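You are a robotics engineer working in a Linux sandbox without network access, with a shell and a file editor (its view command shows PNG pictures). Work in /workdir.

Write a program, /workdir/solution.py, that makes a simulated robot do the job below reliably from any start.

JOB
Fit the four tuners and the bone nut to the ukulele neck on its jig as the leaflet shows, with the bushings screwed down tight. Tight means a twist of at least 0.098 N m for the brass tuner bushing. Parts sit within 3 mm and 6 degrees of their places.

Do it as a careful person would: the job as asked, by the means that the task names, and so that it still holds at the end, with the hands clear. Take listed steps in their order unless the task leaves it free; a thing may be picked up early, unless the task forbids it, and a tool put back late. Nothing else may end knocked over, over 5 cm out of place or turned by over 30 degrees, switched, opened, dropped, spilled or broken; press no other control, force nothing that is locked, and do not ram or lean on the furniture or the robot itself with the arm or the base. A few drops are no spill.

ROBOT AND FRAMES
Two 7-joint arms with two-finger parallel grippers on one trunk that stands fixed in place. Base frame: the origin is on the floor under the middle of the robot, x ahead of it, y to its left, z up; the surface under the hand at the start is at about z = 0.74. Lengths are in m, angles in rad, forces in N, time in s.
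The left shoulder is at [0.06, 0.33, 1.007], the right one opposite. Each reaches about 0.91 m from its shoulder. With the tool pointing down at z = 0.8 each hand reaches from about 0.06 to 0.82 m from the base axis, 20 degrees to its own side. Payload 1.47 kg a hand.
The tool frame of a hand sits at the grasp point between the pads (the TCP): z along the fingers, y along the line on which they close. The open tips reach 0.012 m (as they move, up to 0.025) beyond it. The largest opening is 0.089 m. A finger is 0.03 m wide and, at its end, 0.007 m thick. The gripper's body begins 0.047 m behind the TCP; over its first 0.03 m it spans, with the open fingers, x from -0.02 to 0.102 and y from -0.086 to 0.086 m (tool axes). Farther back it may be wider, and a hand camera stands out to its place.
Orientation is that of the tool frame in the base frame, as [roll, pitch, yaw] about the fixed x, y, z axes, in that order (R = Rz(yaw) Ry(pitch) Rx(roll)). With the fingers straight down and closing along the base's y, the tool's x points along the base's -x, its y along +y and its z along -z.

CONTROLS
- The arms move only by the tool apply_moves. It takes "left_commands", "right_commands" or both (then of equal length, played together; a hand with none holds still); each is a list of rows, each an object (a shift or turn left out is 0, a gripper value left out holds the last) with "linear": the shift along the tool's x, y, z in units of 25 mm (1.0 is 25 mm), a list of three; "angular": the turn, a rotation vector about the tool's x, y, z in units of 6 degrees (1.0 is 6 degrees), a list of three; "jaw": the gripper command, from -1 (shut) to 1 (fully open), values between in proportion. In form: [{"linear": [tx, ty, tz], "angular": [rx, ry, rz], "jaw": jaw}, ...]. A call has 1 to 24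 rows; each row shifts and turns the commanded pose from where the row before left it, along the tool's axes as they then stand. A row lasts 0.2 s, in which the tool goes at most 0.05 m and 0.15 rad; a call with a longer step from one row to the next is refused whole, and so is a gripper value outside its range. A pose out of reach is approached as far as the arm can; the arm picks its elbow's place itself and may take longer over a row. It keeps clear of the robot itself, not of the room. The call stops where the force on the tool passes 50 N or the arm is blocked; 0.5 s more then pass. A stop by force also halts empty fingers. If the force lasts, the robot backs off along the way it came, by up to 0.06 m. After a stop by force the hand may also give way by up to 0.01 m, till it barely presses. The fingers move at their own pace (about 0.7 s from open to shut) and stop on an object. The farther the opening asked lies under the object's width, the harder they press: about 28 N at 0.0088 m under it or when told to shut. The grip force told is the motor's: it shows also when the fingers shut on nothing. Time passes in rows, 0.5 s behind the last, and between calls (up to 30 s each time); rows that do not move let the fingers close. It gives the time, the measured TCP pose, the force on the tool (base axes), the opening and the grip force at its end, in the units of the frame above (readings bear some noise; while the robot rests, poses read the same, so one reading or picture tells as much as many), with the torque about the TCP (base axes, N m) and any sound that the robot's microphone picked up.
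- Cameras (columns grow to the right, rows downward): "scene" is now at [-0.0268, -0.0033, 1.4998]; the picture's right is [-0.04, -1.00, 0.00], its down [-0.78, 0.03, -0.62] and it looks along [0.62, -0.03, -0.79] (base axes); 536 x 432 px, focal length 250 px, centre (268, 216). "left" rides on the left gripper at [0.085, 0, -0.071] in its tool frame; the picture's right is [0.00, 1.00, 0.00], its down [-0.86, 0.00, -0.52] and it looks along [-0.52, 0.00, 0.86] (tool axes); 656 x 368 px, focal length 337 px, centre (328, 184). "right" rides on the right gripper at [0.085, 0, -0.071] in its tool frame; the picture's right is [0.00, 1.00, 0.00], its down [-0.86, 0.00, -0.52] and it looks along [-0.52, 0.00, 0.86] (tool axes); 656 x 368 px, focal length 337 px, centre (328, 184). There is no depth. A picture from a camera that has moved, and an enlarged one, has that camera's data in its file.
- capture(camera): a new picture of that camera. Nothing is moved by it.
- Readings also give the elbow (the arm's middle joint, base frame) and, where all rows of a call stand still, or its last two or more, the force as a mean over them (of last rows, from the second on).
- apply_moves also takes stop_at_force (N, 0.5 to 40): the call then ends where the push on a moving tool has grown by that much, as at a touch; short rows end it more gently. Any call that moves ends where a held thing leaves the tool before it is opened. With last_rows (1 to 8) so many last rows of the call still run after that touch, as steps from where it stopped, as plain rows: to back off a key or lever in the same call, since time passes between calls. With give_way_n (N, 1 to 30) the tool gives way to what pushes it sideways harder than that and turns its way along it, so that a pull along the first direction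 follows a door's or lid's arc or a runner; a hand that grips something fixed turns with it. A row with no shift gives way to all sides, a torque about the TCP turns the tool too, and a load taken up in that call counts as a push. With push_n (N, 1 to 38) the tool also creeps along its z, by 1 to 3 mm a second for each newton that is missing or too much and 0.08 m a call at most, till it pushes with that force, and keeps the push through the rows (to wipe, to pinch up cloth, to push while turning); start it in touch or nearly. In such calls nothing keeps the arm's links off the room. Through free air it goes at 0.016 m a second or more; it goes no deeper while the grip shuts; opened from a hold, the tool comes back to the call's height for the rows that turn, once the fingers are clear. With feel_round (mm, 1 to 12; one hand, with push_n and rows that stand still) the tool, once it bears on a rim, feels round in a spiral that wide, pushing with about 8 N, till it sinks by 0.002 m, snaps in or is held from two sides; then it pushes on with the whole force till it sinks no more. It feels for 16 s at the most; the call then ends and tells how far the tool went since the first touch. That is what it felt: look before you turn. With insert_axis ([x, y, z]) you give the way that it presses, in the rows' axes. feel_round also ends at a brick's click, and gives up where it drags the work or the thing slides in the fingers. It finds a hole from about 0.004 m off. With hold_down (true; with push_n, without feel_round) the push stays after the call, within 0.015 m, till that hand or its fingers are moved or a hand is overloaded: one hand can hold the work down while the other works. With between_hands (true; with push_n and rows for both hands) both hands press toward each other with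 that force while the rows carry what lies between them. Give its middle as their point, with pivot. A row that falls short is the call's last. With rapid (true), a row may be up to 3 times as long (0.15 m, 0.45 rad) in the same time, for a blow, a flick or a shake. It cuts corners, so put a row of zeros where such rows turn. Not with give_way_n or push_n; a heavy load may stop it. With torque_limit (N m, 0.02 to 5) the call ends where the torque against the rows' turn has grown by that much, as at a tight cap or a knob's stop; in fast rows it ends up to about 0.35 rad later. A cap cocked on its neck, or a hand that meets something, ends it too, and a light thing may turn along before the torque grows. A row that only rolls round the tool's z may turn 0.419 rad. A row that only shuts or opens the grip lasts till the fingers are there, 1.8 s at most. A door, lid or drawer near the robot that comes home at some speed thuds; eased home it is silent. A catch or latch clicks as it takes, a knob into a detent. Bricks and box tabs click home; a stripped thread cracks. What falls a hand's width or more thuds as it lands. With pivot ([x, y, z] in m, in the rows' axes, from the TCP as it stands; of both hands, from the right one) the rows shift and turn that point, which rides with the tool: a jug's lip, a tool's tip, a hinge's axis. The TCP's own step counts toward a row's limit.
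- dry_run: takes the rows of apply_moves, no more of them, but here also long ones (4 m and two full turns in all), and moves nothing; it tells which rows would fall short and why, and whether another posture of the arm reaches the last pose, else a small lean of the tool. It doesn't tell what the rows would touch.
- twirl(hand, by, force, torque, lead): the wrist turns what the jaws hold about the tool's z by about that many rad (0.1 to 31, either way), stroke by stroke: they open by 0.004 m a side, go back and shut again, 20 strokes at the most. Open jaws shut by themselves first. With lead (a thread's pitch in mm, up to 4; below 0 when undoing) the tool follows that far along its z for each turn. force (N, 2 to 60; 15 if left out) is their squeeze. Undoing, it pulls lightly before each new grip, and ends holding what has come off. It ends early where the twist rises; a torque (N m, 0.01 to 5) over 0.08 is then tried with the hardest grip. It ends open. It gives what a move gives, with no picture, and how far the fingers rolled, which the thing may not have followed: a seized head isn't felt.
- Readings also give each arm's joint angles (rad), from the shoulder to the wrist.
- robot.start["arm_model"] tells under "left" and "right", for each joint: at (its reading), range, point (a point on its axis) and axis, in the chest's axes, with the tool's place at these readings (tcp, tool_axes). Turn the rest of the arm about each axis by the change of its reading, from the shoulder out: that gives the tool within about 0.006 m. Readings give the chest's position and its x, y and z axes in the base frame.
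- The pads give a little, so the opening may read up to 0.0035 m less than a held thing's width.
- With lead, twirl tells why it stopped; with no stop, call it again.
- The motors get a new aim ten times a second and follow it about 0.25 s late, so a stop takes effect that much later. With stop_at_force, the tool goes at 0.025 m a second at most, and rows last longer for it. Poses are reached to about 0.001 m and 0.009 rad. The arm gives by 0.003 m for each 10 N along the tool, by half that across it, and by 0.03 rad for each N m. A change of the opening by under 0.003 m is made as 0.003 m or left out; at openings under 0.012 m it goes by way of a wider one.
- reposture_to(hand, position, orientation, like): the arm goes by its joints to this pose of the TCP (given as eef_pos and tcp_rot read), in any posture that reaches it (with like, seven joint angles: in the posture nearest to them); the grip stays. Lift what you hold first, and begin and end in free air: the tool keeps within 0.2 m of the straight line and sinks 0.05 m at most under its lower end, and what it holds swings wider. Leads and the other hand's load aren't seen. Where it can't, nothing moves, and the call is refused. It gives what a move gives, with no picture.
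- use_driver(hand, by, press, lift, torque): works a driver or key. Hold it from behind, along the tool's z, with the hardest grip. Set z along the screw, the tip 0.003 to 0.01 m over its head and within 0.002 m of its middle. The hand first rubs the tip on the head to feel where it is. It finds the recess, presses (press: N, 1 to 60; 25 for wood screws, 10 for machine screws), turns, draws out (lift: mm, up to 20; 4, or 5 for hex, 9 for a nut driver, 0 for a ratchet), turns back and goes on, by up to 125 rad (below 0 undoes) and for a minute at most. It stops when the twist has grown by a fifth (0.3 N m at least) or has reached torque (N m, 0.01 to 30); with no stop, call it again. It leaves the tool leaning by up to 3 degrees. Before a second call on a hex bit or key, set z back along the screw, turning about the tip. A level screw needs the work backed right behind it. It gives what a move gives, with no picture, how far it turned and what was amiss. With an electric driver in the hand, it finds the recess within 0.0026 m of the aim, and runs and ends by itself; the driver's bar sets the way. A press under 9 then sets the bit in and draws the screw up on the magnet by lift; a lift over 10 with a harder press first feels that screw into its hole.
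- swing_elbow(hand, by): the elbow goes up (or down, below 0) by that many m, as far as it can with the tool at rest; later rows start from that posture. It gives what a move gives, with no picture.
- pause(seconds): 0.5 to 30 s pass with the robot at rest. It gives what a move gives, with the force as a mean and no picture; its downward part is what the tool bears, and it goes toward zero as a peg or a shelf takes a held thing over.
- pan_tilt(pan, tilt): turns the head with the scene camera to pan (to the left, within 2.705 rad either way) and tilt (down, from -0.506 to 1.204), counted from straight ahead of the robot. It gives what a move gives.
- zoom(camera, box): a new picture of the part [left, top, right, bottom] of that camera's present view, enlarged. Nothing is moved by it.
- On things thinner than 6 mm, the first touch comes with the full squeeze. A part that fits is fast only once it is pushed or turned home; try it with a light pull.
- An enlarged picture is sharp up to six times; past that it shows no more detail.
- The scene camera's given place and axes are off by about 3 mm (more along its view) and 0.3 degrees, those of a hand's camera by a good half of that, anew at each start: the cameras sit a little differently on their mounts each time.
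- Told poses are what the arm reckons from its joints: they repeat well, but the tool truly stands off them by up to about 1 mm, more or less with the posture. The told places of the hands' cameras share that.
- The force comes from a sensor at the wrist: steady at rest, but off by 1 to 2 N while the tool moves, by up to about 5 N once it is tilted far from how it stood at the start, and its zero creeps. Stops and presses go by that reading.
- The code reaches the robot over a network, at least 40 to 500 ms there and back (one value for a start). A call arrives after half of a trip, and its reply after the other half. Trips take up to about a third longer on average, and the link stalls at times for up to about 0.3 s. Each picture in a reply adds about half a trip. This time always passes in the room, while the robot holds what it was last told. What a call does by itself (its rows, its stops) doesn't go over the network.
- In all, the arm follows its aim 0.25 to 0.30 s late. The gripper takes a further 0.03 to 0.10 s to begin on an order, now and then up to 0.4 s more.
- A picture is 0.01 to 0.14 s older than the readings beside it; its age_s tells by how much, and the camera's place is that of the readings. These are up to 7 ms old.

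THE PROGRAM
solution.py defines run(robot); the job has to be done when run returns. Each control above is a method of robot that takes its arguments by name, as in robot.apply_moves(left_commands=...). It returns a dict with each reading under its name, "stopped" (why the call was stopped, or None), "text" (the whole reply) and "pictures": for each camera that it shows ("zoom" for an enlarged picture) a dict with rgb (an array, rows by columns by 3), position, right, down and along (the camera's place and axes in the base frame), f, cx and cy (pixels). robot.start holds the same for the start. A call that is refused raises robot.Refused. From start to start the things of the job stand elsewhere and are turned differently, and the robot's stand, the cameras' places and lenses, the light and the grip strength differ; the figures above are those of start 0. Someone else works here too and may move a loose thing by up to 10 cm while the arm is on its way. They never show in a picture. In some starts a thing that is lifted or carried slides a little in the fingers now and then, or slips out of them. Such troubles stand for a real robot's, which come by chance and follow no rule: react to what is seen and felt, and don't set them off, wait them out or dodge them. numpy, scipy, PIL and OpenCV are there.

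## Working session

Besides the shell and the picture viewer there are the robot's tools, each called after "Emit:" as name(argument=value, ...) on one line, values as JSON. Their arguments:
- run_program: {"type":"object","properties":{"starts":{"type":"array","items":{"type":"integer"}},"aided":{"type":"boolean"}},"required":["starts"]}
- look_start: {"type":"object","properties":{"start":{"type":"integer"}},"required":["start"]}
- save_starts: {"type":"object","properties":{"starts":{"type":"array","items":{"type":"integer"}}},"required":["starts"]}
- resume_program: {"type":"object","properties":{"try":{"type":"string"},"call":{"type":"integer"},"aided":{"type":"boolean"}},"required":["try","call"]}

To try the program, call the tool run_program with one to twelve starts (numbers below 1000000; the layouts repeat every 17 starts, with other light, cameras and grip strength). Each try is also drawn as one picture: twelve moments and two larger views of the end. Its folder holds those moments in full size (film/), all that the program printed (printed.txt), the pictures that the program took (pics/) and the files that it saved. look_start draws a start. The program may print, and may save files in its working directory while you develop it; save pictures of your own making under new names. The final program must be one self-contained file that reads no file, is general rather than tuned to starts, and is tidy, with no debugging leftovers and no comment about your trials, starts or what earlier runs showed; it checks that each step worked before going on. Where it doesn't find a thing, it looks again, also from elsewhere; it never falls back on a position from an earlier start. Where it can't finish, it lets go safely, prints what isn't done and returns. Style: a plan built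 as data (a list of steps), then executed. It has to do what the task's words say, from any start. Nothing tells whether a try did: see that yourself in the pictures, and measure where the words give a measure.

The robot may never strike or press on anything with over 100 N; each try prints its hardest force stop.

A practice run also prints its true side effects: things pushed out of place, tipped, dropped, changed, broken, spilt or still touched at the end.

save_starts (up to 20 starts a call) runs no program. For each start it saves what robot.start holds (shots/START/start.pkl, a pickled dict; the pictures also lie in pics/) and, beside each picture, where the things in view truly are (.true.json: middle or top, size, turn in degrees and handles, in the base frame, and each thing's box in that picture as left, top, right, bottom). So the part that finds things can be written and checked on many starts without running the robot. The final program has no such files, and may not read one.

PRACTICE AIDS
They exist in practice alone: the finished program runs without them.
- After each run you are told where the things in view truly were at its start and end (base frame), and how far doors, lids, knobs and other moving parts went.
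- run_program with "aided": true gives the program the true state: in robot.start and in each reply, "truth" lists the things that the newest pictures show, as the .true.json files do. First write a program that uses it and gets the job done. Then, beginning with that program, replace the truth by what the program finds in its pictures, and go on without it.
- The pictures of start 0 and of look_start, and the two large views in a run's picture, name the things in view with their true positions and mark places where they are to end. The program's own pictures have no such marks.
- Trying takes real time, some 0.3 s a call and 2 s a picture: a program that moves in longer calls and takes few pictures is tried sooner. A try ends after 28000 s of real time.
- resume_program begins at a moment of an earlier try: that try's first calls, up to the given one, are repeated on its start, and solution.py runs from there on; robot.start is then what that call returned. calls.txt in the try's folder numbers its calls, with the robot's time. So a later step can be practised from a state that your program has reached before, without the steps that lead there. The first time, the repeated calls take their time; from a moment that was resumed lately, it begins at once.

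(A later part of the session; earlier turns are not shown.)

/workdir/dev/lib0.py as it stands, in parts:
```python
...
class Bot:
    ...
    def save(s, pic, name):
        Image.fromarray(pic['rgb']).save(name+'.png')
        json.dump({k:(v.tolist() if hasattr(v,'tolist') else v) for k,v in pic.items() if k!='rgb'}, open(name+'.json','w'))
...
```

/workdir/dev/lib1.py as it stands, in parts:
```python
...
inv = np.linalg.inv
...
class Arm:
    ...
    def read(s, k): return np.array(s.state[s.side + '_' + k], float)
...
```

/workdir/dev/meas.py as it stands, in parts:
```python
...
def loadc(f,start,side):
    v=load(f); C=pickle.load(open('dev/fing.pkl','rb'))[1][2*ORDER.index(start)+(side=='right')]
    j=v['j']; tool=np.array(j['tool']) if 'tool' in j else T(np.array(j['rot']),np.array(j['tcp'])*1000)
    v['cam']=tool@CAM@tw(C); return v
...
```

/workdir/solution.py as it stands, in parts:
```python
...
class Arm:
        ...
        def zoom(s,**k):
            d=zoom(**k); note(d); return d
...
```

View /workdir/v/a.png

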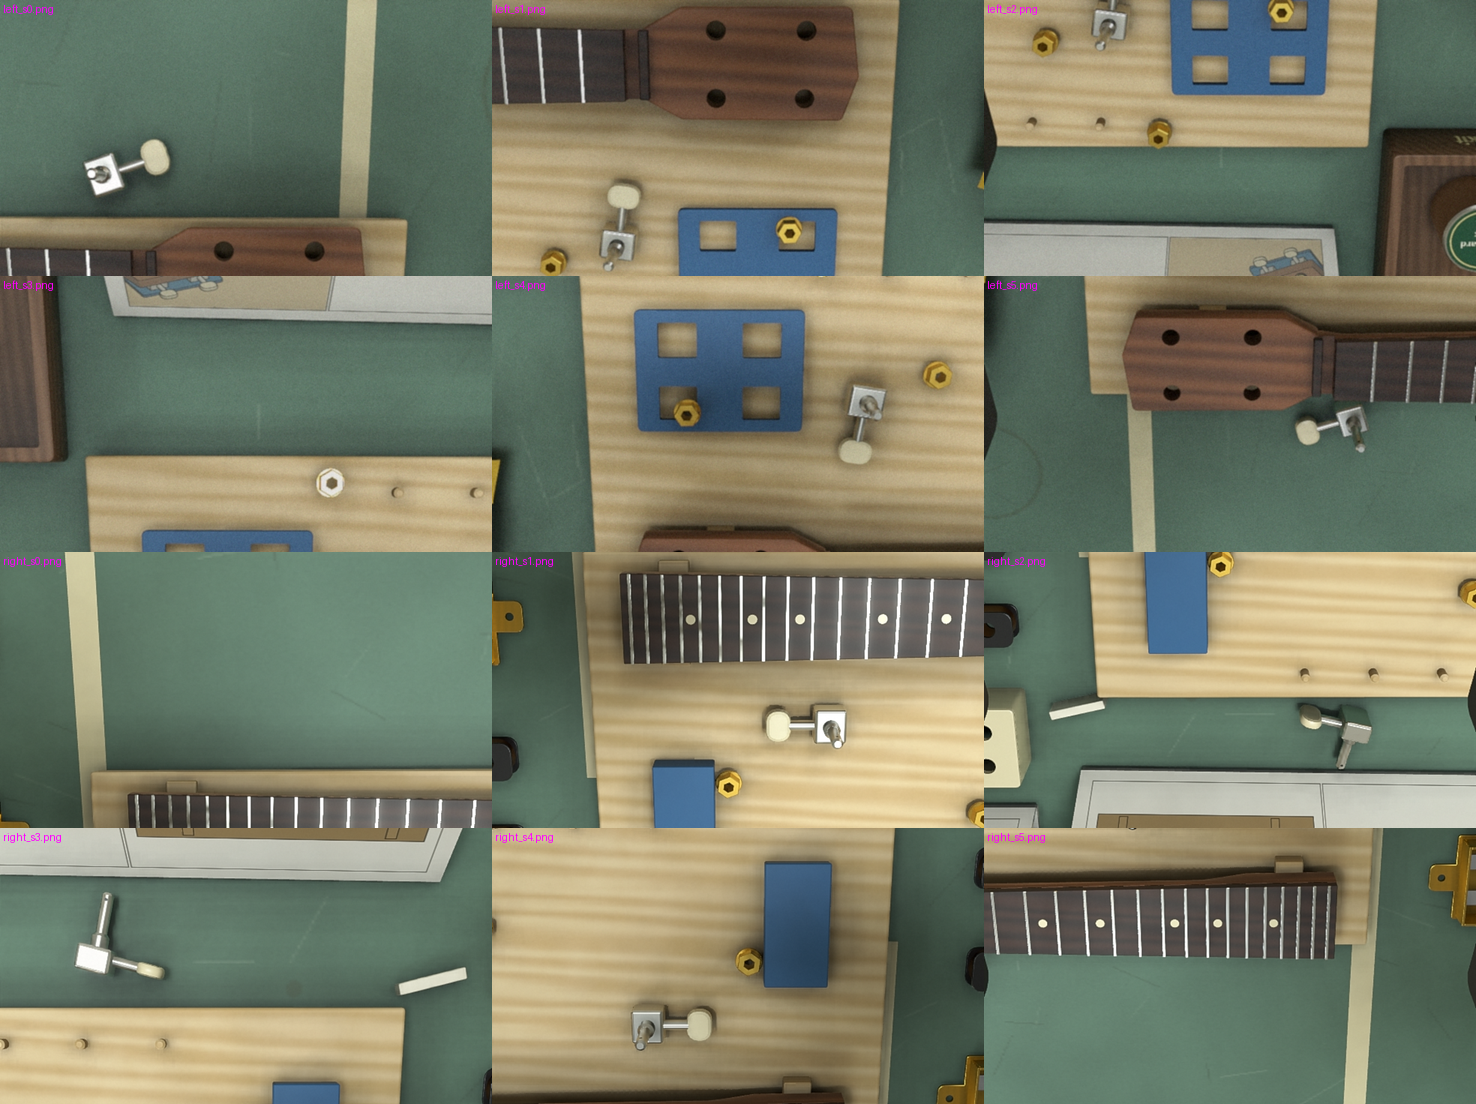

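```bash
mkdir -p /workdir/src && cd /workdir && cat > src/a_geom.py <<'EOF'
"""Fit four tuners, their bushings and the bone nut to a ukulele neck on its jig.

The hand cameras find each thing by matching a model of its edges to their pictures. The job is a
list of steps (PLAN, at the end); each step has an action and a check, and is tried again from a
fresh look when its check fails. Lengths are in mm, angles in rad, and poses are 4 x 4 matrices in
the base frame unless told otherwise.
"""
from collections import namedtuple
from dataclasses import dataclass, field
from itertools import product

import cv2
import numpy as np
from numpy.linalg import inv, norm
from numpy.lib.stride_tricks import sliding_window_view
from scipy import ndimage
from scipy.spatial import cKDTree
from scipy.spatial.transform import Rotation


class Trouble(Exception):
    """Something did not go as meant; the step is tried again."""


# ---------------------------------------------------------------- geometry

X, Y, Z = np.eye(3)
PI = np.pi
DEG = PI / 180


def rot(vector):
    return cv2.Rodrigues(np.array(vector, float))[0]


def rotvec(matrix):
    return Rotation.from_matrix(matrix[:3, :3]).as_rotvec()


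def frame(place=(0, 0, 0), axes=np.eye(3)):
    pose = np.eye(4)
    pose[:3, :3], pose[:3, 3] = axes, place
    return pose


def turned(vector, about=(0, 0, 0)):
    """The motion that turns by a rotation vector about a point."""
    axes = rot(vector)
    return frame(about - axes @ about, axes)


def moved(pose, points):
    return np.asarray(points, float) @ pose[:3, :3].T + pose[:3, 3]


def unit(vectors):
    return np.asarray(vectors, float) / np.maximum(norm(vectors, axis=-1, keepdims=True), 1e-12)


def dot(a, b):
    return (a * b).sum(-1)


def wrap(angle, period=2 * PI):
    return (angle + period / 2) % period - period / 2


def heading(vector):
    return np.arctan2(vector[1], vector[0])


def swing(a, b):
    """The shortest rotation vector that takes direction a to direction b."""
    axis = np.cross(a, b)
    return unit(axis) * np.arctan2(norm(axis), a @ b)


def tilt(pose):
    return np.arccos(np.clip(pose[2, 2], -1, 1))


def apart(a, b):
    """Distance and angle between two poses."""
    return norm(a[:3, 3] - b[:3, 3]), norm(rotvec(inv(a) @ b))


def grid(*ranges):
    return np.stack(np.meshgrid(*ranges, indexing='ij'), -1).reshape(-1, len(ranges)).astype(float)
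EOF
cat > src/b_shapes.py <<'EOF'


# ---------------------------------------------------------------- models of the things

def oblong(width, length, radius=0.0, at=(0, 0)):
    """Corners of a rounded rectangle, anticlockwise."""
    arc = np.linspace(0, PI / 2, 4) if radius else np.zeros(1)
    corners = []
    for quarter, signs in enumerate([(1, 1), (-1, 1), (-1, -1), (1, -1)]):
        angles = arc + quarter * PI / 2
        middle = np.multiply(signs, (width / 2 - radius, length / 2 - radius)) + at
        corners.append(middle + radius * np.c_[np.cos(angles), np.sin(angles)])
    return np.vstack(corners)


def disc(radius, at=(0, 0), sides=18):
    angles = np.arange(sides) * 2 * PI / sides
    return at + radius * np.c_[np.cos(angles), np.sin(angles)]


def hexagon(flats):
    """A hexagon with two flats square to y."""
    return disc(flats / np.sqrt(3), sides=6)


def ring(outline, height):
    return np.c_[outline, np.full(len(outline), float(height))]


# Edges are rows of (start, end, normal of one face, normal of the other); planes bound a convex body.
Piece = namedtuple('Piece', 'edges planes')


def solid(*stages, pose=np.eye(4)):
    """A convex body that runs through stages of (outline, height), from below."""
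    rings = [moved(pose, ring(*stage)) for stage in stages]
    nexts = [np.roll(r, -1, 0) for r in rings]
    up = np.tile(pose[:3, 2], (len(rings[0]), 1))
    sides = [unit(np.cross(b - a, c - a)) for a, b, c in zip(rings, nexts, rings[1:])]
    faces = [-up, *sides, up]
    edges = [np.stack(row, 1) for row in zip(rings, nexts, faces, faces[1:])]
    edges += [np.stack([a, b, s, np.roll(s, 1, 0)], 1) for a, b, s in zip(rings, rings[1:], sides)]
    planes = np.vstack([np.c_[n, -dot(n, r)] for n, r in zip(faces, [rings[0], *rings])])
    return Piece(np.vstack(edges), np.unique(planes.round(6), axis=0))


def prism(outline, low, high, pose=np.eye(4)):
    return solid((outline, low), (outline, high), pose=pose)


def mouth(outline, height, facing=1):
    """The rim of a hole in a face that looks up (or down)."""
    start = ring(outline, height)
    up = np.tile(facing * Z, (len(start), 1))
    return Piece(np.stack([start, np.roll(start, -1, 0), up, up * 0], 1), None)


def border(outline, low, high):
    """Where a slab's colour ends: the foot of a wall that shows, the top of one that does not."""
    top, foot = ring(outline, high), ring(outline, low)
    out = unit(np.cross(np.roll(top, -1, 0) - top, Z))
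    up = np.tile(Z, (len(top), 1))
    rows = [(top, np.roll(top, -1, 0), -out, out * 0), (foot, np.roll(foot, -1, 0), out, up * 0)]
    return Piece(np.vstack([np.stack(row, 1) for row in rows]), None)


class Shape:
    """A rigid thing: points on its edges to match in pictures, and the bodies that hide them."""

    def __init__(self, *pieces, step=1.0, crease=40 * DEG):
        self.pieces = pieces
        self.bodies = [p.planes for p in pieces if p.planes is not None]
        start, end, one, other = np.vstack([p.edges for p in pieces]).transpose(1, 0, 2)
        counts = np.maximum(1, np.round(norm(end - start, axis=1) / step)).astype(int)
        index = np.repeat(np.arange(len(start)), counts)
        share = np.concatenate([(np.arange(n) + 0.5) / n for n in counts])[:, None]
        self.points = start[index] + (end - start)[index] * share
        self.along = unit(end - start)[index]
        self.one, self.other = one[index], other[index]
        self.sharp = dot(self.one, self.other) < np.cos(crease)
        self.middle = (self.points.min(0) + self.points.max(0)) / 2
        self.radius = norm(self.points - self.middle, axis=1).max()

    def facing(self, eye):
        """Which edge points lie on an outline or a crease that is turned to the eye."""
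        rays = eye[..., None, :] - self.points
        one, other = dot(rays, self.one) > 0, dot(rays, self.other) > 0
        return (one != other) | (one & self.sharp)

    def hides(self, points, eye, behind=False):
        """Which points the shape hides from the eye (with behind: also those it backs)."""
        hidden = np.zeros(len(points), bool)
        for planes in self.bodies:
            outside = points @ planes[:, :3].T + planes[:, 3] + 0.08
            rate = (eye - points) @ planes[:, :3].T + 1e-9
            enter = np.where(rate < 0, -outside / rate, -1 if behind else 0).max(1)
            leave = np.where(rate > 0, -outside / rate, 1).min(1)
            hidden |= np.maximum(enter, -1 if behind else 0) < leave
        return hidden

    def distance(self, points):
        """About how far points are from the shape (below 0 inside)."""
        return np.min([(points @ p[:, :3].T + p[:, 3]).max(1) for p in self.bodies], axis=0)


ALONG_Y = turned(-PI / 2 * X)

# Tuner: the origin is under the middle of its gear case, z runs up the post, y to the button.
CASE_HEIGHT, POST_HEIGHT = 12.7, 40.0
TUNER = Shape(
    prism(oblong(20, 18, 1.4), 0, CASE_HEIGHT),
    solid((disc(4.5), CASE_HEIGHT), (disc(4.5), 18), (disc(3), 19.5)),
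    solid((disc(3), 19.5), (disc(3), 38.3), (disc(1.85), POST_HEIGHT)),
    prism(disc(2.6, (0, -6.8), 12), 9, 22, ALONG_Y),
    solid(*[(oblong(18.5 - 2 * cut, 14 - 2 * cut, 6 - cut, (0, 29)), height)
            for cut, height in [(1.2, 3.7), (0, 5.3), (0, 8.3), (1.2, 9.9)]]))

# Bushing: the origin is under the middle of its shank.
BUSHING_HEIGHT = 11.5
BUSHING = Shape(
    prism(disc(4), 0, 3), prism(disc(7.5, sides=24), 3, 4.1),
    solid((hexagon(12), 4.1), (hexagon(12), 10.8), (hexagon(10.8), BUSHING_HEIGHT)),
    mouth(hexagon(5.7), BUSHING_HEIGHT), mouth(hexagon(5.7), 0, -1), step=0.6)

# Nut: the origin is under its middle, x runs along it.
NUT_HEIGHT = 10.8
NUT = Shape(prism(oblong(36, 6), 0, NUT_HEIGHT), step=0.8)

# Neck: the origin is under the headstock between the four holes, y runs to its tip.
HEAD_HEIGHT, SLOT_Y = 12.2, -65.3
HOLES = [np.array(p) for p in product((17.5, -17.5), (-23.0, 23.0))]
NECK = Shape(
    prism(np.array([(0, 50.5), (-29, 43.4), (-29, -40.7), (-18.2, -59.5),
                    (18.2, -59.5), (29, -40.7), (29, 43.4)]), 0, HEAD_HEIGHT),
    prism(oblong(35.4, 4.9, at=(0, -59.4)), HEAD_HEIGHT, 16),
    prism(np.array([(18, -68.7), (-18, -68.7), (-23, -321.5), (23, -321.5)]), HEAD_HEIGHT, 18.6),
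    *[mouth(disc(5, hole), HEAD_HEIGHT) for hole in HOLES], step=1.5)

# Jig: the origin is on the board under the middle of the pocket plate, with the neck's axes.
BOARD_HEIGHT, PLATE_HEIGHT = 18.0, 4.0
PLATE = Shape(
    border(oblong(68, 92, 3), 0, PLATE_HEIGHT),
    *[border(oblong(19.5, 21.4, at=hole)[::-1], 0, PLATE_HEIGHT) for hole in HOLES], step=1.2)


def fingertip(opening):
    """How far the tips reach beyond the TCP: the fingers swing on links."""
    return np.sqrt(55 ** 2 - (opening / 2 - 9) ** 2) - 29.93


def fingers(opening):
    """Both fingers in the tool frame; each is a pad, a plate and a rib."""
    layers = [(29.5, 3.3, 1.1, 0, 2), (31.4, 3.7, 0, 2, 6.85), (19, 6.8, 8, 6.85, 12.3)]
    tip = fingertip(opening)
    return Shape(*[
        prism(oblong(width, 38, radius, (0, 19 + back - tip)), opening / 2 + inner, opening / 2 + outer,
              turned(half * Z) @ ALONG_Y)
        for half in (0, PI) for width, radius, back, inner, outer in layers], crease=PI)
EOF
cat > src/c_vision.py <<'EOF'


# ---------------------------------------------------------------- matching models to pictures

class View:
    """A picture, its camera's pose, and the (shape, pose) pairs that may be in the way."""

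    def __init__(self, picture, pose, covers=()):
        self.rgb = np.asarray(picture['rgb'])
        self.pose, self.eye, self.covers = pose, pose[:3, 3], list(covers)
        self.focal = picture['f']
        self.centre = np.array([picture['cx'], picture['cy']]) - 0.5
        self._tones = {}

    def depth(self, points):
        return (points - self.eye) @ self.pose[:3, 2]

    def pixels(self, points):
        local = (points - self.eye) @ self.pose[:3, :3]
        return local[..., :2] / np.maximum(local[..., 2:], 1) * self.focal + self.centre

    def shows(self, points, margin=3):
        pixels = self.pixels(points)
        return ((pixels > margin) & (pixels < np.array(self.rgb.shape[1::-1]) - 1 - margin)).all(-1)

    def covered(self, points):
        hidden = np.zeros(len(points), bool)
        for shape, pose in self.covers:
            back = inv(pose)
            hidden |= shape.hides(moved(back, points), moved(back, self.eye))
        return hidden

    def tones(self, blur):
        """Brightness, yellowness and redness on a log scale, where shade changes only the first."""
        if blur not in self._tones:
            smooth = cv2.GaussianBlur(self.rgb.astype(np.float32), (0, 0), blur)
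            r, g, b = cv2.split(np.log(smooth + 20))
            self._tones[blur] = cv2.merge([(r + g + b) / 3, 2 * (g - b), 2 * (r - g)])
        return self._tones[blur]

    def sample(self, pixels, blur=0.8):
        return cv2.remap(self.tones(blur), pixels.astype(np.float32), None, cv2.INTER_LINEAR,
                         borderMode=cv2.BORDER_REPLICATE)

    def edges(self, pixels, normals, reach):
        """For each pixel, the offset of the likeliest edge along its normal, and that edge's worth."""
        blur = max(0.8, round(reach / 2.5) / 2)
        count = int(reach / blur / 0.7) + 2
        steps = np.arange(-count, count + 1) * blur * 0.7
        line = pixels[:, None] + normals[:, None] * steps[:, None]
        aside = (normals[:, ::-1] * (1, -1))[:, None] * blur * 1.4
        before, on, after = (self.sample(line + k * aside, blur) for k in (-1, 0, 1))
        profile = (before + on + after) / 3
        across = norm(profile[:, 2:] - profile[:, :-2], axis=2)
        lengthwise = norm(after - before, axis=2)[:, 2:-2] / 2
        left, peak, right = across[:, :-2], across[:, 1:-1], across[:, 2:]
        worth = ((peak >= left) & (peak > right)) * peak ** 2 / (peak ** 2 + 4 * lengthwise ** 2 + 0.06 ** 2)
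        near = np.exp(-0.5 * (steps[2:-2] / (0.6 * reach)) ** 2)
        best = np.arange(len(pixels)), (worth * near * peak / (peak + 0.15)).argmax(1)
        shift = (left[best] - right[best]) / np.minimum(left[best] - 2 * peak[best] + right[best], -1e-6)
        return steps[2:-2][best[1]] + 0.35 * blur * shift.clip(-1, 1), worth[best]


def edge_gaps(view, shape, pose, reach, outline_only=False):
    """Visible edge points of a shape, the directions in which the picture tells their place,
    how far the picture's edges are off them, and what these edges are worth."""
    eye = moved(inv(pose), view.eye)
    index = np.flatnonzero(shape.facing(eye))
    index = index[view.shows(moved(pose, shape.points[index]))]
    index = index[~shape.hides(shape.points[index], eye, outline_only)]
    index = index[~view.covered(moved(pose, shape.points[index]))]
    points = moved(pose, shape.points[index])
    if len(index) < 5:
        return points[:0], points[:0], np.zeros(0), np.zeros(0)
    sideways = unit(np.cross(points - view.eye, shape.along[index] @ pose[:3, :3].T))
    pixels = view.pixels(points)
    normals = unit(sideways @ view.pose[:3, :2])
    scale = dot(view.pixels(points + 0.1 * sideways) - pixels, normals) / 0.1
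    offsets, worth = view.edges(pixels, normals, max(1.6, reach * np.median(scale)))
    return points, sideways, offsets / scale, worth


Match = namedtuple('Match', 'pose score count')


def fit(sights, guess, shifts, turns, reach=3.0, axes=np.eye(3), outline_only=False):
    """Move a pose till the edges of (view, shape) pairs lie on those of the pictures. Shifts and
    turns tell how unsure the guess is along and about the axes. The score is the share of the
    visible edges that the pictures bear out."""
    basis = np.kron(np.eye(2), axes)
    prior = basis @ np.diag(1 / np.r_[shifts, turns].clip(1e-5) ** 2) @ basis.T
    pose = guess
    rounds = np.r_[reach, np.geomspace(reach, 0.5, 3 + int(2 * np.log2(max(reach, 1)))), 0.5]
    for span in rounds:
        found = [edge_gaps(view, shape, pose, span, outline_only) for view, shape in sights]
        points, sideways, gaps, worth = (np.concatenate(column) for column in zip(*found))
        if len(points) < 12:
            return Match(pose, 0.0, 0)
        weights = worth / (1 + (gaps / (0.4 * span)) ** 2) / 0.5 ** 2
        rows = np.c_[sideways, np.cross(points - pose[:3, 3], sideways)]
        so_far = np.r_[pose[:3, 3] - guess[:3, 3], rotvec(pose @ inv(guess))]
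        step = np.linalg.solve(rows.T @ (rows * weights[:, None]) + prior,
                               rows.T @ (weights * gaps) - prior @ so_far)
        pose = frame(pose[:3, 3] + step[:3], rot(step[3:]) @ pose[:3, :3])
    return Match(pose, float(np.mean(worth * np.exp(-0.5 * ((gaps - rows @ step) / 0.45) ** 2))), len(points))


def fit_standing(views, shape, guess, reach=3.0, rise=0.5):
    """Fit a thing that rests on a known level."""
    return fit([(v, shape) for v in views], guess, (5, 5, rise), (0.003, 0.003, 0.3), reach)
EOF
cat > dev/off.py <<'EOF'
"""offline helpers: exec the src modules, load saved views"""
import glob, json, pickle, sys, time
from PIL import Image
for f in sorted(glob.glob('/workdir/src/*.py')): exec(compile(open(f).read(), f, 'exec'))
NOMINAL = frame((85, 0, -71), rot(-0.5435 * Y) @ rot(PI / 2 * Z))
def load(f, mount=None):
    j = json.load(open(f + '.json')); j['rgb'] = np.array(Image.open(f + '.png').convert('RGB'))
    if 'pose' in j and mount is None: pose = np.array(j['pose'])
    else:
        tool = np.array(j['tool']) if 'tool' in j else frame(np.array(j['tcp']) * 1000, np.array(j['rot']))
        pose = tool @ (NOMINAL if mount is None else mount)
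    v = View(j, pose); v.j = j; v.name = f
    return v
def draw(view, items, scale=1.0, outline_only=False):
    im = cv2.resize(view.rgb, None, fx=scale, fy=scale, interpolation=cv2.INTER_AREA if scale < 1 else cv2.INTER_CUBIC)
    for shape, pose in items:
        p, s, g, w = edge_gaps(view, shape, pose, 0.5, outline_only)
        for u, ww in zip(view.pixels(p), w * np.exp(-.5 * (g / .45) ** 2)):
            a, b = np.round((u + .5) * scale - .5).astype(int); im[b:b + 2, a:a + 2] = (0, 255, 0) if ww > .4 else (255, 0, 255)
    return im
def sheet(ims, out='v/a.png', cols=2):
    h = max(i.shape[0] for i in ims); w = max(i.shape[1] for i in ims)
    ims = [np.pad(i, ((0, h - i.shape[0]), (0, w - i.shape[1]), (0, 0))) for i in ims]
    while len(ims) % cols: ims.append(ims[0] * 0)
    Image.fromarray(np.vstack([np.hstack(ims[i:i + cols]) for i in range(0, len(ims), cols)])).save(out)
def six(T): return np.r_[T[:3, 3].round(2), (rotvec(T) / DEG).round(2)].tolist()
EOF
cat > dev/t1.py <<'EOF'
exec(open('dev/off.py').read())
old=pickle.load(open('dev/fing.pkl','rb'))[1]; ORDER=[0,1,10,11,12,13,16,2,3,4,5,7]
M={}; D=[]
for s in ORDER:
  for side in ('left','right'):
    t=time.time()
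    V=[load(f'runs/008_start{s}/{side}_f{j}') for j in range(3)]
    for v in V: v.pose=NOMINAL; v.eye=NOMINAL[:3,3]
    S=[]
    for v in V:
        sh=fingers(88.9 if v.j['width']>50 else 19.9); keep=sh.points[:,2]>sh.points[:,2].max()-27
        for k in ('points','along','one','other','sharp'): setattr(sh,k,getattr(sh,k)[keep])
        S.append((v,sh))
    m=fit(S,inv(frame((-85,0,71))) @ np.eye(4) @ frame((-85,0,71)),(3,3,3),(.004,.004,.004),5,outline_only=True)
    mount=inv(m.pose)@NOMINAL; M[s,side]=mount
    d=inv(NOMINAL)@mount; D.append(np.r_[d[:3,3],rotvec(d)*1000])
    print(s,side,D[-1].round(2),(old[2*ORDER.index(s)+(side=='right')]*[1,1,1,1000,1000,1000]).round(2),round(m.score,2),m.count,round(time.time()-t,2))
print(np.mean(D,0).round(2),np.std(D,0).round(2))
pickle.dump(M,open('dev/mounts.pkl','wb'))
EOF
python3 dev/t1.py
```

```text
0 left [-1.36  0.69 -0.47  1.32  0.91 -0.55] [-1.57  0.95 -0.7   4.82  2.52 -0.78] 0.83 402 0.47
0 right [ 0.36 -0.71 -0.8   0.61 -0.54 -1.66] [ 0.42 -0.66 -0.96  2.15 -1.08 -1.87] 0.84 401 0.36
1 left [ 0.28 -1.18 -0.02  1.04  0.06 -0.17] [ 0.21 -0.99 -0.22  3.92  0.57 -0.17] 0.84 399 0.49
1 right [-1.49 -0.88 -4.04  1.11 -0.87 -1.9 ] [-1.41 -0.52 -4.3   5.47 -1.59 -2.24] 0.83 404 0.39
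10 left [ 1.82  0.2  -0.31  0.5   1.34 -0.17] [ 1.63  0.16 -0.44  1.22  2.81 -0.22] 0.85 400 0.38
10 right [-0.71 -1.3  -1.8   1.6   0.32  0.33] [-0.72 -0.67 -2.15  8.53  0.34  0.18] 0.85 399 0.35
11 left [ 1.66 -1.55 -0.56  1.58  1.44 -0.8 ] [ 1.31 -1.04 -0.88  7.51  4.05 -1.25] 0.84 395 0.35
11 right [ 1.01  0.32 -1.45  1.27 -0.86 -2.21] [ 1.13  0.65 -1.69  5.49 -1.83 -2.37] 0.84 403 0.33
12 left [1.2  0.49 1.66 0.19 0.71 1.51] [ 1.09  0.29  1.58 -0.63  1.63  1.62] 0.85 399 0.4
12 right [-1.   -0.28 -0.83  1.44 -0.18  1.57] [-0.93  0.1  -1.1   6.1  -0.68  1.7 ] 0.86 401 0.4
13 left [ 0.14  0.84 -2.27 -0.48  0.46 -0.76] [-0.12  0.71 -2.44 -0.63  2.37 -1.22] 0.78 406 0.37
13 right [ 0.67 -1.18  1.95  0.17 -1.73 -0.07] [ 0.9  -1.33  1.87 -0.27 -3.64  0.05] 0.85 396 0.44
16 left [-0.94  0.93 -0.54  0.7   1.08 -0.02] [-1.08  0.98 -0.69  2.21  2.24 -0.08] 0.84 402 0.42
16 right [-0.76  0.57  0.93  1.6  -0.17 -2.03] [-0.77  0.98  0.65  6.61 -0.14 -2.5 ] 0.84 400 0.33
2 left [ 1.12 -1.07  3.02  1.22  0.9  -2.41] [ 0.98 -0.83  2.79  4.67  1.96 -2.82] 0.84 391 0.42
2 right [-0.5  -0.88 -1.71  0.02 -0.31  0.68] [-0.07 -0.63 -2.02  3.54 -3.43  1.52] 0.77 402 0.33
3 left [ 1.34 -1.73  0.45  1.34  0.13  1.04] [ 1.38 -1.41  0.2   5.57 -0.14  1.26] 0.84 395 0.39
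3 right [-1.24 -0.79  0.68  0.38 -2.85 -2.48] [-0.94 -0.85  0.56  0.8  -5.37 -2.64] 0.84 399 0.41
4 left [-1.06  2.09  1.69  0.26 -0.98  1.8 ] [-0.93  1.86  1.62 -1.06 -1.99  2.13] 0.86 403 0.46
4 right [-0.11 -1.42  3.78  1.47 -0.16  0.21] [-0.02 -1.    3.5   6.84 -0.84  0.29] 0.85 389 0.44
5 left [-0.    1.53 -0.56  0.85 -0.15  2.8 ] [ 0.06  1.67 -0.74  3.15 -0.51  3.31] 0.85 404 0.45
5 right [-0.28  0.43  3.81 -0.08 -1.12 -1.07] [-0.05  0.19  3.74 -1.38 -2.97 -0.89] 0.85 394 0.47
7 left [-0.76  1.44 -0.51  0.26  1.02  2.09] [-0.84  1.23 -0.57 -0.68  1.72  2.3 ] 0.85 403 0.4
7 right [-0.66  0.83  2.64  1.71 -0.54  1.11] [-0.54  1.2   2.38  6.29 -1.49  1.26] 0.83 398 0.4
[-0.05 -0.11  0.2   0.84 -0.09 -0.13] [0.98 1.08 1.91 0.62 1.   1.48]
```

```bash
cd /workdir && python3 - <<'EOF'
import pickle,numpy as np
d=pickle.load(open('shots/1/start.pkl','rb'))
print([k for k in d]); print(d['arm_model']['left']['range'], d['arm_model']['right']['range']); print(np.round(d['arm_model']['left']['point'],3).tolist()); print(d['text'][:1500])
EOF
python3 - <<'EOF'
import re
p='/workdir/src/b_shapes.py'; s=open(p).read()
s=s.replace('''    def __init__(self, *pieces, step=1.0, crease=40 * DEG):
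        self.pieces = pieces
''','''    def __init__(self, *pieces, step=1.0, crease=40 * DEG, above=-np.inf):
''').replace('''        self.points = start[index] + (end - start)[index] * share
        self.along''','''        points = start[index] + (end - start)[index] * share
        self.points, index = points[points[:, 2] > above], index[points[:, 2] > above]
        self.along''').replace("in layers], crease=PI)","in layers], crease=PI, above=tip - 27)")
open(p,'w').write(s)
EOF
cat > src/d_arm.py <<'EOF'


# ---------------------------------------------------------------- an arm with its hand and camera

DOWN = np.diag([-1.0, 1.0, -1.0])
CAMERA_LEAN = 0.5435
CAMERA = frame((85, 0, -71), rot(-CAMERA_LEAN * Y) @ rot(PI / 2 * Z))
PICTURE, FOCAL = np.array([656, 368]), 337
WIDE_OPEN = 89.0


def tool(place, yaw=0.0, pitch=0.0):
    """A pose with the fingers down; at yaw 0 the camera is on the robot's side of them."""
    return frame(place, rot(yaw * Z) @ rot(pitch * Y) @ DOWN)


def lean_and_yaw(pose):
    lean = swing(-Z, pose[:3, 2])
    return lean, heading((rot(-lean) @ pose[:3, :3] @ DOWN)[:, 0])


class Arm:
    def __init__(self, robot, side, readings):
        self.robot, self.side, self.readings = robot, side, readings
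        self.sign = 1 if side == 'left' else -1
        model = robot.start['arm_model'][side]
        chest = frame(np.multiply(readings['chest position'], 1000), np.array(readings['chest axes']).T)
        self.rest_angles, self.limits = np.array(model['at']), np.array(model['range'])
        self.rest_points = moved(chest, np.multiply(model['point'], 1000))
        self.rest_axes = unit(np.array(model['axis']) @ chest[:3, :3].T)
        self.rest_pose = chest @ frame(np.multiply(model['tcp'], 1000), rot(rotvec(np.array(model['tool_axes']).T)))
        self.shoulder = self.rest_points[0]
        self.mount = CAMERA
        self.aim = self.pose

    def read(self, name):
        return np.array(self.readings[f'{self.side}_{name}'], float)

    @property
    def pose(self):
        return frame(self.read('eef_pos') * 1000, Rotation.from_euler('xyz', self.read('tcp_rot')).as_matrix())

    @property
    def angles(self):
        return self.read('joint angles')

    @property
    def opening(self):
        return float(self.read('grip_width')) * 1000

    def forward(self, angles):
        """The tool's pose, and a point and the axis of each joint."""
        chain, points, axes = np.eye(4), [], []
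        for change, point, axis in zip(angles - self.rest_angles, self.rest_points, self.rest_axes):
            points.append(moved(chain, point))
            axes.append(chain[:3, :3] @ axis)
            chain = chain @ turned(change * axis, point)
        return chain @ self.rest_pose, np.array(points), np.array(axes)

    def solve(self, goal):
        """Joint angles for a pose with the elbow straight up, or None if it is out of easy reach."""
        bearing = heading(goal[:3, 3] - 250 * goal[:3, 2] - self.shoulder)
        roll = wrap(self.sign * (lean_and_yaw(goal)[1] - bearing) - PI)
        angles, free = np.array([-self.sign * bearing, 0.1, 0, 1.6, 0, 1.0, roll]), [0, 1, 3, 4, 5, 6]
        for _ in range(25):
            pose, points, axes = self.forward(angles)
            error = np.r_[(goal[:3, 3] - pose[:3, 3]) / 300, rotvec(goal @ inv(pose))]
            if abs(error).max() < 1e-3:
                angles[6] = wrap(angles[6])
                inside = (angles > self.limits[:, 0] + 0.08) & (angles < self.limits[:, 1] - 0.08)
                return angles if inside.all() and angles[3] < 2.6 else None
            rates = np.c_[np.cross(axes, pose[:3, 3] - points) / 300, axes][free]
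            step = np.linalg.solve(rates @ rates.T + 1e-3 * np.eye(6), rates @ error)
            angles[free] += step / max(1, abs(step).max() / 0.4)
        return None

    def call(self, name, **arguments):
        reply = getattr(self.robot, name)(**arguments)
        self.readings.update(reply)
        return reply

    def rest(self, seconds=0.5):
        self.call('pause', seconds=seconds)

    def play(self, poses, opening=None, **options):
        """Send the tool through poses; tells why it stopped early, if it did."""
        for first in range(0, len(poses), 24):
            rows = []
            for pose in poses[first:first + 24]:
                step, self.aim = inv(self.aim) @ pose, pose
                rows.append({'linear': (step[:3, 3] / 25).tolist(), 'angular': (rotvec(step) / (6 * DEG)).tolist()})
                if opening is not None:
                    rows[-1]['jaw'] = float(np.clip(2 * opening / WIDE_OPEN - 1, -1, 1))
            stopped = self.call('apply_moves', **{self.side + '_commands': rows}, **options)['stopped']
            if stopped or 'push_n' in options:
                self.aim = self.pose
            if stopped:
                return stopped
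        return None

    def line(self, goal, step=40.0):
        """Poses on the straight way to a goal, turning the way round that the wrist allows."""
        (lean0, yaw0), (lean1, yaw1) = lean_and_yaw(self.aim), lean_and_yaw(goal)
        turn, way = wrap(yaw1 - yaw0), goal[:3, 3] - self.aim[:3, 3]
        angles = self.solve(goal) if abs(turn) > 0.2 or norm(way[:2]) > 30 else None
        if angles is not None:
            turn += 2 * PI * round((self.sign * (angles[6] - self.angles[6]) - turn) / (2 * PI))
        count = int(max(norm(way) / step, (abs(turn) + norm(lean1 - lean0)) / 0.13)) + 1
        return [frame(self.aim[:3, 3] + way * u, rot(lean0 + (lean1 - lean0) * u) @ rot((yaw0 + turn * u) * Z) @ DOWN)
                for u in np.arange(1, count + 1) / count]

    def move(self, goal, step=40.0, **options):
        return self.play(self.line(goal, step), **options)

    def shift(self, way, step=40.0, **options):
        return self.move(frame(way) @ self.aim, step, **options)

    def set_opening(self, opening):
        self.play([self.aim], opening)

    def straighten(self, goal):
        """Go to a pose in free air by the joints, so that the elbow ends straight up."""
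        self.call('reposture_to', hand=self.side, position=(goal[:3, 3] / 1000).tolist(),
                  orientation=Rotation.from_matrix(goal[:3, :3]).as_euler('xyz').tolist(),
                  like=self.solve(goal).tolist())
        self.aim = goal

    def look(self, point, width):
        """An enlarged picture round a point, about that wide there."""
        camera = self.pose @ self.mount
        local = moved(inv(camera), point)
        half = PICTURE / 2 * np.clip(width * FOCAL / local[2] / PICTURE[1], 1 / 6, 1)
        middle = np.clip(PICTURE / 2 + FOCAL * local[:2] / local[2], half, PICTURE - half)
        reply = self.robot.zoom(camera=self.side, box=np.r_[middle - half, middle + half].tolist())
        return View(reply['pictures']['zoom'], camera, [(fingers(self.opening), self.pose)])

    def calibrate(self):
        """Find how the camera sits on the hand from the outlines of the fingers."""
        sights = []
        for opening, places in [(WIDE_OPEN, [(0, -48, 0), (0, 48, 0)]), (20, [(0, 0, 12)])]:
            self.set_opening(opening)
            self.rest()
            for place in places:
                view = self.look(moved(self.pose, place), 48)
                view.covers = []
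                sights.append((view, fingers(self.opening + (0.3 if opening < WIDE_OPEN else 0))))
        match = fit(sights, self.pose, (3, 3, 3), (0.004,) * 3, reach=5, outline_only=True)
        self.mount = inv(match.pose) @ self.pose @ self.mount
        return match.score
EOF
cat > dev/build.py <<'EOF'
import glob,sys
src=''.join(open(f).read() for f in sorted(glob.glob('/workdir/src/*.py')))
for f in sys.argv[1:]: src+='\n\n'+open(f).read()
open('/workdir/solution.py','w').write(src); compile(src,'s','exec'); print(len(src.splitlines()),'lines')
EOF
cat > dev/dbg.py <<'EOF'
import json
from PIL import Image
np.set_printoptions(suppress=True, precision=2, linewidth=170)
def six(T): return np.r_[T[:3, 3].round(2), (rotvec(T) / DEG).round(1)].tolist()
N = {'pic': 0, 'call': 0}
_look, _call = Arm.look, Arm.call
def look(self, point, width, *a, **k):
    v = _look(self, point, width, *a, **k); N['pic'] += 1; N['call'] += 1
    v.name = f"p{N['pic']:03d}"
    Image.fromarray(v.rgb).save(v.name + '.png')
    json.dump(dict(pose=v.pose.tolist(), tool=self.pose.tolist(), f=v.focal, cx=v.centre[0] + .5, cy=v.centre[1] + .5, width=self.opening, side=self.side), open(v.name + '.json', 'w'))
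    print('  pic', v.name)
    return v
def call(self, name, **k):
    r = _call(self, name, **k); N['call'] += 1
    opts = {a: b for a, b in k.items() if 'commands' not in a and a not in ('like', 'position', 'orientation', 'seconds')}
    if VERBOSE or r['stopped'] or opts:
        e = self.pose[:3, 3] - self.aim[:3, 3]
        print(f"  #{N['call']} {self.side[0]} {name} {opts or ''} at {self.pose[:3,3].round(1)} e {e} {rotvec(self.pose@inv(self.aim))/DEG} w {self.opening:.1f} F {self.read('force')}", r['stopped'] or '')
        if name == 'twirl' or 'feel_round' in opts: print('     ', [l for l in r['text'].split('\n') if not l.startswith(('left_', 'right_', 'chest', 'head'))])
    return r
Arm.look, Arm.call = look, call
VERBOSE = True
def truth(robot, name):
    t = robot.start['truth']; t = t['things'] if isinstance(t, dict) else t
    return [x for x in t if x['name'] == name]
EOF
cat > dev/e1.py <<'EOF'
def upright(place, yaw): return frame(place, rot(yaw * Z))
def over(arm, pose, z=900):
    arm.move(frame((0, 0, max(0, z - arm.aim[2, 3]))) @ arm.aim)
    arm.move(frame((0, 0, max(0, z - pose[2, 3]))) @ pose)
    arm.move(pose)
SPEC = {'t': (TUNER, PI / 2, PI, 20, 5.5), 'b': (BUSHING, 0, PI / 3, 12, 4.9), 'n': (NUT, 0, PI, 6, 7.0)}
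def grasp_of(kind, pose, yaw):
    sh, off, per, w, h = SPEC[kind]
    y0 = heading(pose[:3, 0]) + off
    return tool(pose[:3, 3] + (h + fingertip(w)) * Z, yaw + wrap(y0 - yaw, per))
def pick(arm, kind, pose, yaw):
    sh, off, per, w, h = SPEC[kind]
    g = grasp_of(kind, pose, yaw)
    arm.set_opening(60)
    over(arm, frame((0, 0, 60)) @ g); arm.rest()
    v = arm.look(moved(pose, sh.middle), 2.6 * sh.radius)
    yaws = [0, .35, -.35] if kind == 'b' else [0]
    m = max((fit_standing([v], sh, pose @ turned(a * Z), rise=.01) for a in yaws), key=lambda m: m.score)
    print('pre', kind, six(m.pose), 'vs', six(pose), round(m.score, 2), m.count)
    g = grasp_of(kind, m.pose, lean_and_yaw(g)[1])
    arm.move(frame((0, 0, 45)) @ g, opening=w + 12)
    arm.move(g, 15, stop_at_force=8)
    arm.set_opening(0); arm.rest()
    held = inv(arm.pose) @ m.pose
    arm.shift((0, 0, 50), 20); arm.rest()
    v = arm.look(moved(arm.pose @ held, sh.middle), 2.6 * sh.radius)
    m2 = fit([(v, sh)], arm.pose @ held, (2, 1, 1), (.05, .1, .1), 2, axes=arm.pose[:3, :3])
    print('held', six(held), six(inv(arm.pose) @ m2.pose), round(m2.score, 2), m2.count)
    return inv(arm.pose) @ m2.pose
def put(arm, kind, held, goal):
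    sh, off, per, w, h = SPEC[kind]
    g = goal @ inv(held)
    over(arm, frame((0, 0, 8)) @ g)
    arm.shift((0, 0, -12), 2, stop_at_force=3)
    arm.set_opening(w + 12); arm.shift((0, 0, 60))
def begin(robot):
    rd = dict(robot.start); L, R = Arm(robot, 'left', rd), Arm(robot, 'right', rd)
    return L, R
def run(robot):
    L, R = begin(robot)
    for a in (L, R):
        a.straighten(tool((420, a.sign * 200, 1080), a.sign * .1))
        a.move(tool((340, a.sign * 170, 960), 0, .45)); print('cal', a.calibrate(), six(inv(CAMERA) @ a.mount))
        a.move(tool((380, a.sign * 380, 1030), a.sign * .8), opening=89)
    c = np.array([575, 112, 758.]); J = frame(c + (39.5, 136.5, 0))
    V = []
    for yaw in (0.3, PI / 2, PI):
        over(L, tool(J[:3, 3] + 90 * Z, yaw)); L.rest(); V.append(L.look(J[:3, 3], 110))
        m = fit_standing(V[-1:], PLATE, J, 4, .01); print('plate', six(m.pose), m.score, m.count)
    m = fit_standing(V, PLATE, J, 4, 3); print('plate all', six(m.pose), m.score, m.count); J = m.pose
    B = []
    for i, (x, y, a) in enumerate([(602, 40, -88), (602, 118, -9)]):
        held = pick(L, 'b', upright((x, y, 758), a * DEG), 0)
        B.append(upright((380, 160 + 50 * i, 740), heading((L.pose @ held)[:3, 0]))); put(L, 'b', held, B[-1])
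    for (x, y, z, a), hole in zip([(420, 16, 740, 165), (422, 75, 740, -123), (558, 99, 758, -180), (684, 47, 758, -150)], HOLES):
        a *= DEG; p = upright(np.array([x, y, z]) - 13.5 * np.array([-np.sin(a), np.cos(a), 0]), a)
        held = pick(L, 't', p, 0)
        goal = J @ upright((*hole, 0), -np.sign(hole[0]) * PI / 2)
        g = goal @ inv(held)
        g = tool(g[:3, 3], lean_and_yaw(g)[1]); g[:3, 3] += goal[:3, 3] - (g @ held)[:3, 3]
        over(L, frame((0, 0, 12)) @ g); L.rest()
        v = L.look(goal[:3, 3] + 12 * Z, 110); v.covers.append((TUNER, L.pose @ held))
        m = fit_standing([v], PLATE, J, 2, .01); print('plate', six(m.pose), m.score, m.count)
        L.move(frame((0, 0, -3)) @ g, 2, stop_at_force=4); L.rest()
        print('tuner-goal', six(inv(goal) @ L.pose @ held))
        if (L.pose @ held)[2, 3] > goal[2, 3] + 2:
            L.play([L.aim] * 3, push_n=8, feel_round=3); print('tuner-goal', six(inv(goal) @ L.pose @ held))
        L.set_opening(30); L.shift((0, 0, 70)); L.rest()
        v = L.look(goal[:3, 3] + 12 * Z, 80)
        m = fit_standing([v], TUNER, goal, 2, .01); print('placed', six(inv(goal) @ m.pose), m.score)
    L.shift((0, 0, 80))
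EOF
python3 dev/build.py dev/dbg.py dev/e1.py
```

```text
['stopped', 'text', 'clock', 'left_eef_pos', 'left_tcp_rot', 'left_force', 'left_torque', 'left_grip_width', 'left_gripper_force', 'left_joint angles', 'left_elbow', 'right_eef_pos', 'right_tcp_rot', 'right_force', 'right_torque', 'right_grip_width', 'right_gripper_force', 'right_joint angles', 'right_elbow', 'chest position', 'chest axes', 'head pan, tilt', 'pictures', 'arm_model']
[[-3.05433, 3.05433], [-2.02458, 2.05949], [-3.05433, 3.05433], [-0.05236, 3.15905], [-3.05433, 3.05433], [-1.65806, 3.10669], [-3.05433, 3.05433]] [[-3.05433, 3.05433], [-2.02458, 2.05949], [-3.05433, 3.05433], [-0.05236, 3.15905], [-3.05433, 3.05433], [-1.65806, 3.10669], [-3.05433, 3.05433]]
[[0.06, 0.33, 0.0], [0.06, 0.33, 0.0], [-0.036, 0.402, 0.268], [0.01, 0.386, 0.288], [0.336, 0.254, 0.29], [0.336, 0.254, 0.29], [0.405, 0.224, 0.193]]
clock: 0.0
left_eef_pos: [0.4052, 0.2241, 1.0507]
left_tcp_rot: [3.142, 0.0, -3.14]
left_force: [0.0, 0.0, 0.0]
left_torque: [0.0, 0.0, 0.0]
left_grip_width: 0.0888
left_gripper_force: 0.1
left_joint angles: [0.644, -0.421, -0.283, 2.192, -0.117, 1.358, -2.73]
left_elbow: [0.0099, 0.3861, 1.2949]
right_eef_pos: [0.4484, -0.1119, 1.045]
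right_tcp_rot: [-3.141, -0.002, 3.14]
right_force: [0.0, 0.0, 0.0]
right_torque: [0.0, 0.0, 0.0]
right_grip_width: 0.0888
right_gripper_force: 0.1
right_joint angles: [0.62, -0.115, -0.101, 1.943, -0.01, 1.314, -2.62]
right_elbow: [0.0779, -0.3242, 1.304]
chest position: [0.0, 0.0001, 1.007]
chest axes: [[1.0, 0.0004, 0.0], [-0.0004, 1.0, 0.0], [0.0, 0.0, 1.0]]
head pan, tilt: [0.258, 0.962]
606 lines
```

Emit:
run_program(starts=[1], aided=true)

```text
start 1: the program ran to its end; ended at 264 s after 173 calls; force stops 0; side effects: none; picture: runs/009_start1/film.png
truly, at the start (base frame, m): ukulele tuner middle [0.422, 0.075, 0.76], turned -123.0 degrees; ukulele tuner middle [0.558, 0.099, 0.778], turned -180.0 degrees; ukulele tuner middle [0.42, 0.016, 0.76], turned 165.0 degrees; ukulele tuner middle [0.684, 0.047, 0.778], turned -150.0 degrees; ukulele neck middle [0.495, 0.113, 0.777], turned -90.0 degrees; white bone nut middle [0.566, -0.11, 0.745], turned 100.0 degrees; brass tuner bushing middle [0.656, -0.115, 0.746], turned -29.0 degrees; brass tuner bushing middle [0.703, -0.034, 0.746], turned -109.0 degrees; brass tuner bushing middle [0.602, 0.04, 0.764], turned -88.0 degrees; brass tuner bushing middle [0.602, 0.118, 0.764], turned -9.0 degrees; brass baseplate middle [0.5, -0.202, 0.747], turned -90.0 degrees; wound coil middle [0.585, -0.192, 0.746], turned -90.0 degrees; tuner jig board middle [0.575, 0.112, 0.755], turned -90.0 degrees; wound coil middle [0.643, -0.192, 0.746], turned -90.0 degrees; polishing cloth middle [0.544, 0.43, 0.76], its own corners [[0.553, 0.39, 0.741], [0.618, 0.45, 0.741], [0.565, 0.371, 0.765], [0.422, 0.464, 0.741]], 22% lying open; cream pickup cover middle [0.72, -0.197, 0.752],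 turned -90.0 degrees
truly, at the end (base frame, m): ukulele tuner middle [0.645, 0.27, 0.778], turned -90.0 degrees; ukulele tuner middle [0.576, 0.194, 0.778], turned 60.0 degrees; ukulele tuner middle [0.645, 0.224, 0.778], turned -90.0 degrees; ukulele tuner middle [0.583, 0.27, 0.778], turned 90.0 degrees; ukulele neck middle [0.494, 0.112, 0.777], turned -90.0 degrees; white bone nut middle [0.566, -0.11, 0.745], turned 100.0 degrees; brass tuner bushing middle [0.656, -0.115, 0.746], turned -29.0 degrees; brass tuner bushing middle [0.379, 0.161, 0.746], turned -88.0 degrees; brass tuner bushing middle [0.378, 0.209, 0.746], turned -9.0 degrees; polishing cloth middle [0.544, 0.43, 0.76], its own corners [[0.553, 0.39, 0.741], [0.618, 0.45, 0.741], [0.565, 0.371, 0.765], [0.422, 0.464, 0.741]], 22% lying open; tuner jig board middle [0.574, 0.112, 0.755], turned -90.0 degrees; wax tin middle [0.74, 0.393, 0.76], turned -90.0 degrees; lemon oil middle [0.825, 0.388, 0.778], turned -90.0 degrees; white spray cap middle [0.74, 0.478, 0.759], turned -90.0 degrees; ukulele neck leaflet middle [0.85, 0.088, 0.873], turned -90.0 degrees; polish spray middle [0.825, 0.478, 0.791], turned -90.0 degrees
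05 0.14 0.06] w 20.0 F [0.3 0.1 0.1] 
  #157 l pause  at [676.3  58.6 788.2] e [-0.56  0.18 -0.36] [0.05 0.14 0.06] w 20.0 F [0.3 0.  0. ] 
  #158 l apply_moves  at [676.5  59.2 838.4] e [-0.36  0.78 -0.16] [0.05 0.14 0.06] w 20.0 F [ 0.4  0.1 -0.4] 
  #159 l pause  at [676.6  58.8 838.3] e [-0.26  0.38 -0.26] [0.05 0.14 0.06] w 20.0 F [ 0.4  0.  -0.3] 
  pic p027
held [-0.5, 0.44, 30.2, -127.3, 127.1, -0.4] [-1.61, -0.05, 31.16, -126.2, 126.8, -1.6] 0.61 316
  #161 l apply_moves  at [676.9  59.1 900.2] e [0.04 0.68 0.2 ] [0.05 0.14 0.06] w 20.0 F [ 0.  -0.1 -0.1] 
  #162 l apply_moves  at [598.4 270.7 900. ] e [-0.47  0.05  0.  ] [-0.09 -0.11  0.25] w 20.0 F [ 0.2 -0.1 -0.5] 
  #163 l apply_moves  at [599.3 270.8 800.9] e [0.43 0.15 0.64] [-0.09 -0.11 -0.15] w 20.0 F [-0.1 -0.1 -0.2] 
  #164 l pause  at [598.9 270.9 800.4] e [0.03 0.25 0.14] [-0.09 -0.11 -0.15] w 20.0 F [-0.1  0.  -0.2] 
  pic p028
plate [613.21, 247.54, 757.18, -0.1, -0.0, 0.3] 0.5756266372553472 445
  #166 l apply_moves {'stop_at_force': 4} at [599.2 270.7 792.3] e [0.33 0.05 7.04] [-0.09 -0.11 -0.15] w 20.0 F [ 0.  -0.2  0.4] stopped in row 7 (left hand): the force on the tool changed by as much as was asked; the commanded pose now lies on the row's line, as far along as the tool got
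  #167 l pause  at [598.5 270.6 792.2] e [-0.7 -0.1 -0.1] [-0.  0. -0.] w 20.0 F [ 0.  -0.2  0. ] 
tuner-goal [-0.12, 0.33, 3.94, 1.2, -0.3, -0.1]
  #168 l apply_moves {'push_n': 8, 'feel_round': 3} at [596.2 270.8 788.2] e [-3.   0.1 -4.1] [0.19 0.8  0.23] w 20.0 F [-0.6  0.3  0.7] stopped in row 3 (left hand): it sank and bears again, or is held from two sides; the commanded pose is now the measured one
      ['clock: 258.4', "left joints allow a turn about the tool's z of: [3.84, -3.665]", 'the left tool went since the first touch: [-0.0035, 0.0001, -0.0038]', 'stopped in row 3 (left hand): it sank and bears again, or is held from two sides; the commanded pose is now the measured one']
tuner-goal [0.2, 3.05, -0.05, 2.0, -0.5, 0.1]
  #169 l apply_moves  at [596.2 270.8 788.2] e [0. 0. 0.] [0. 0. 0.] w 30.0 F [ 0.2  0.  -0.3] 
  #170 l apply_moves  at [596.1 270.7 857.9] e [-0.1 -0.1 -0.3] [-0.06 -0.11  0.  ] w 30.0 F [0.1 0.1 0. ] 
  #171 l pause  at [596.4 270.7 857.8] e [ 0.2 -0.1 -0.4] [-0. -0. -0.] w 30.0 F [ 0.1 -0.2  0. ] 
  pic p029
placed [-0.16, 1.83, -0.01, -0.1, -0.0, -0.7] 0.5793932305639127
  #173 l apply_moves  at [596.4 270.7 937.5] e [ 0.2 -0.1 -0.7] [-0. -0. -0.] w 30.0 F [0.3 0.  0. ]
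```

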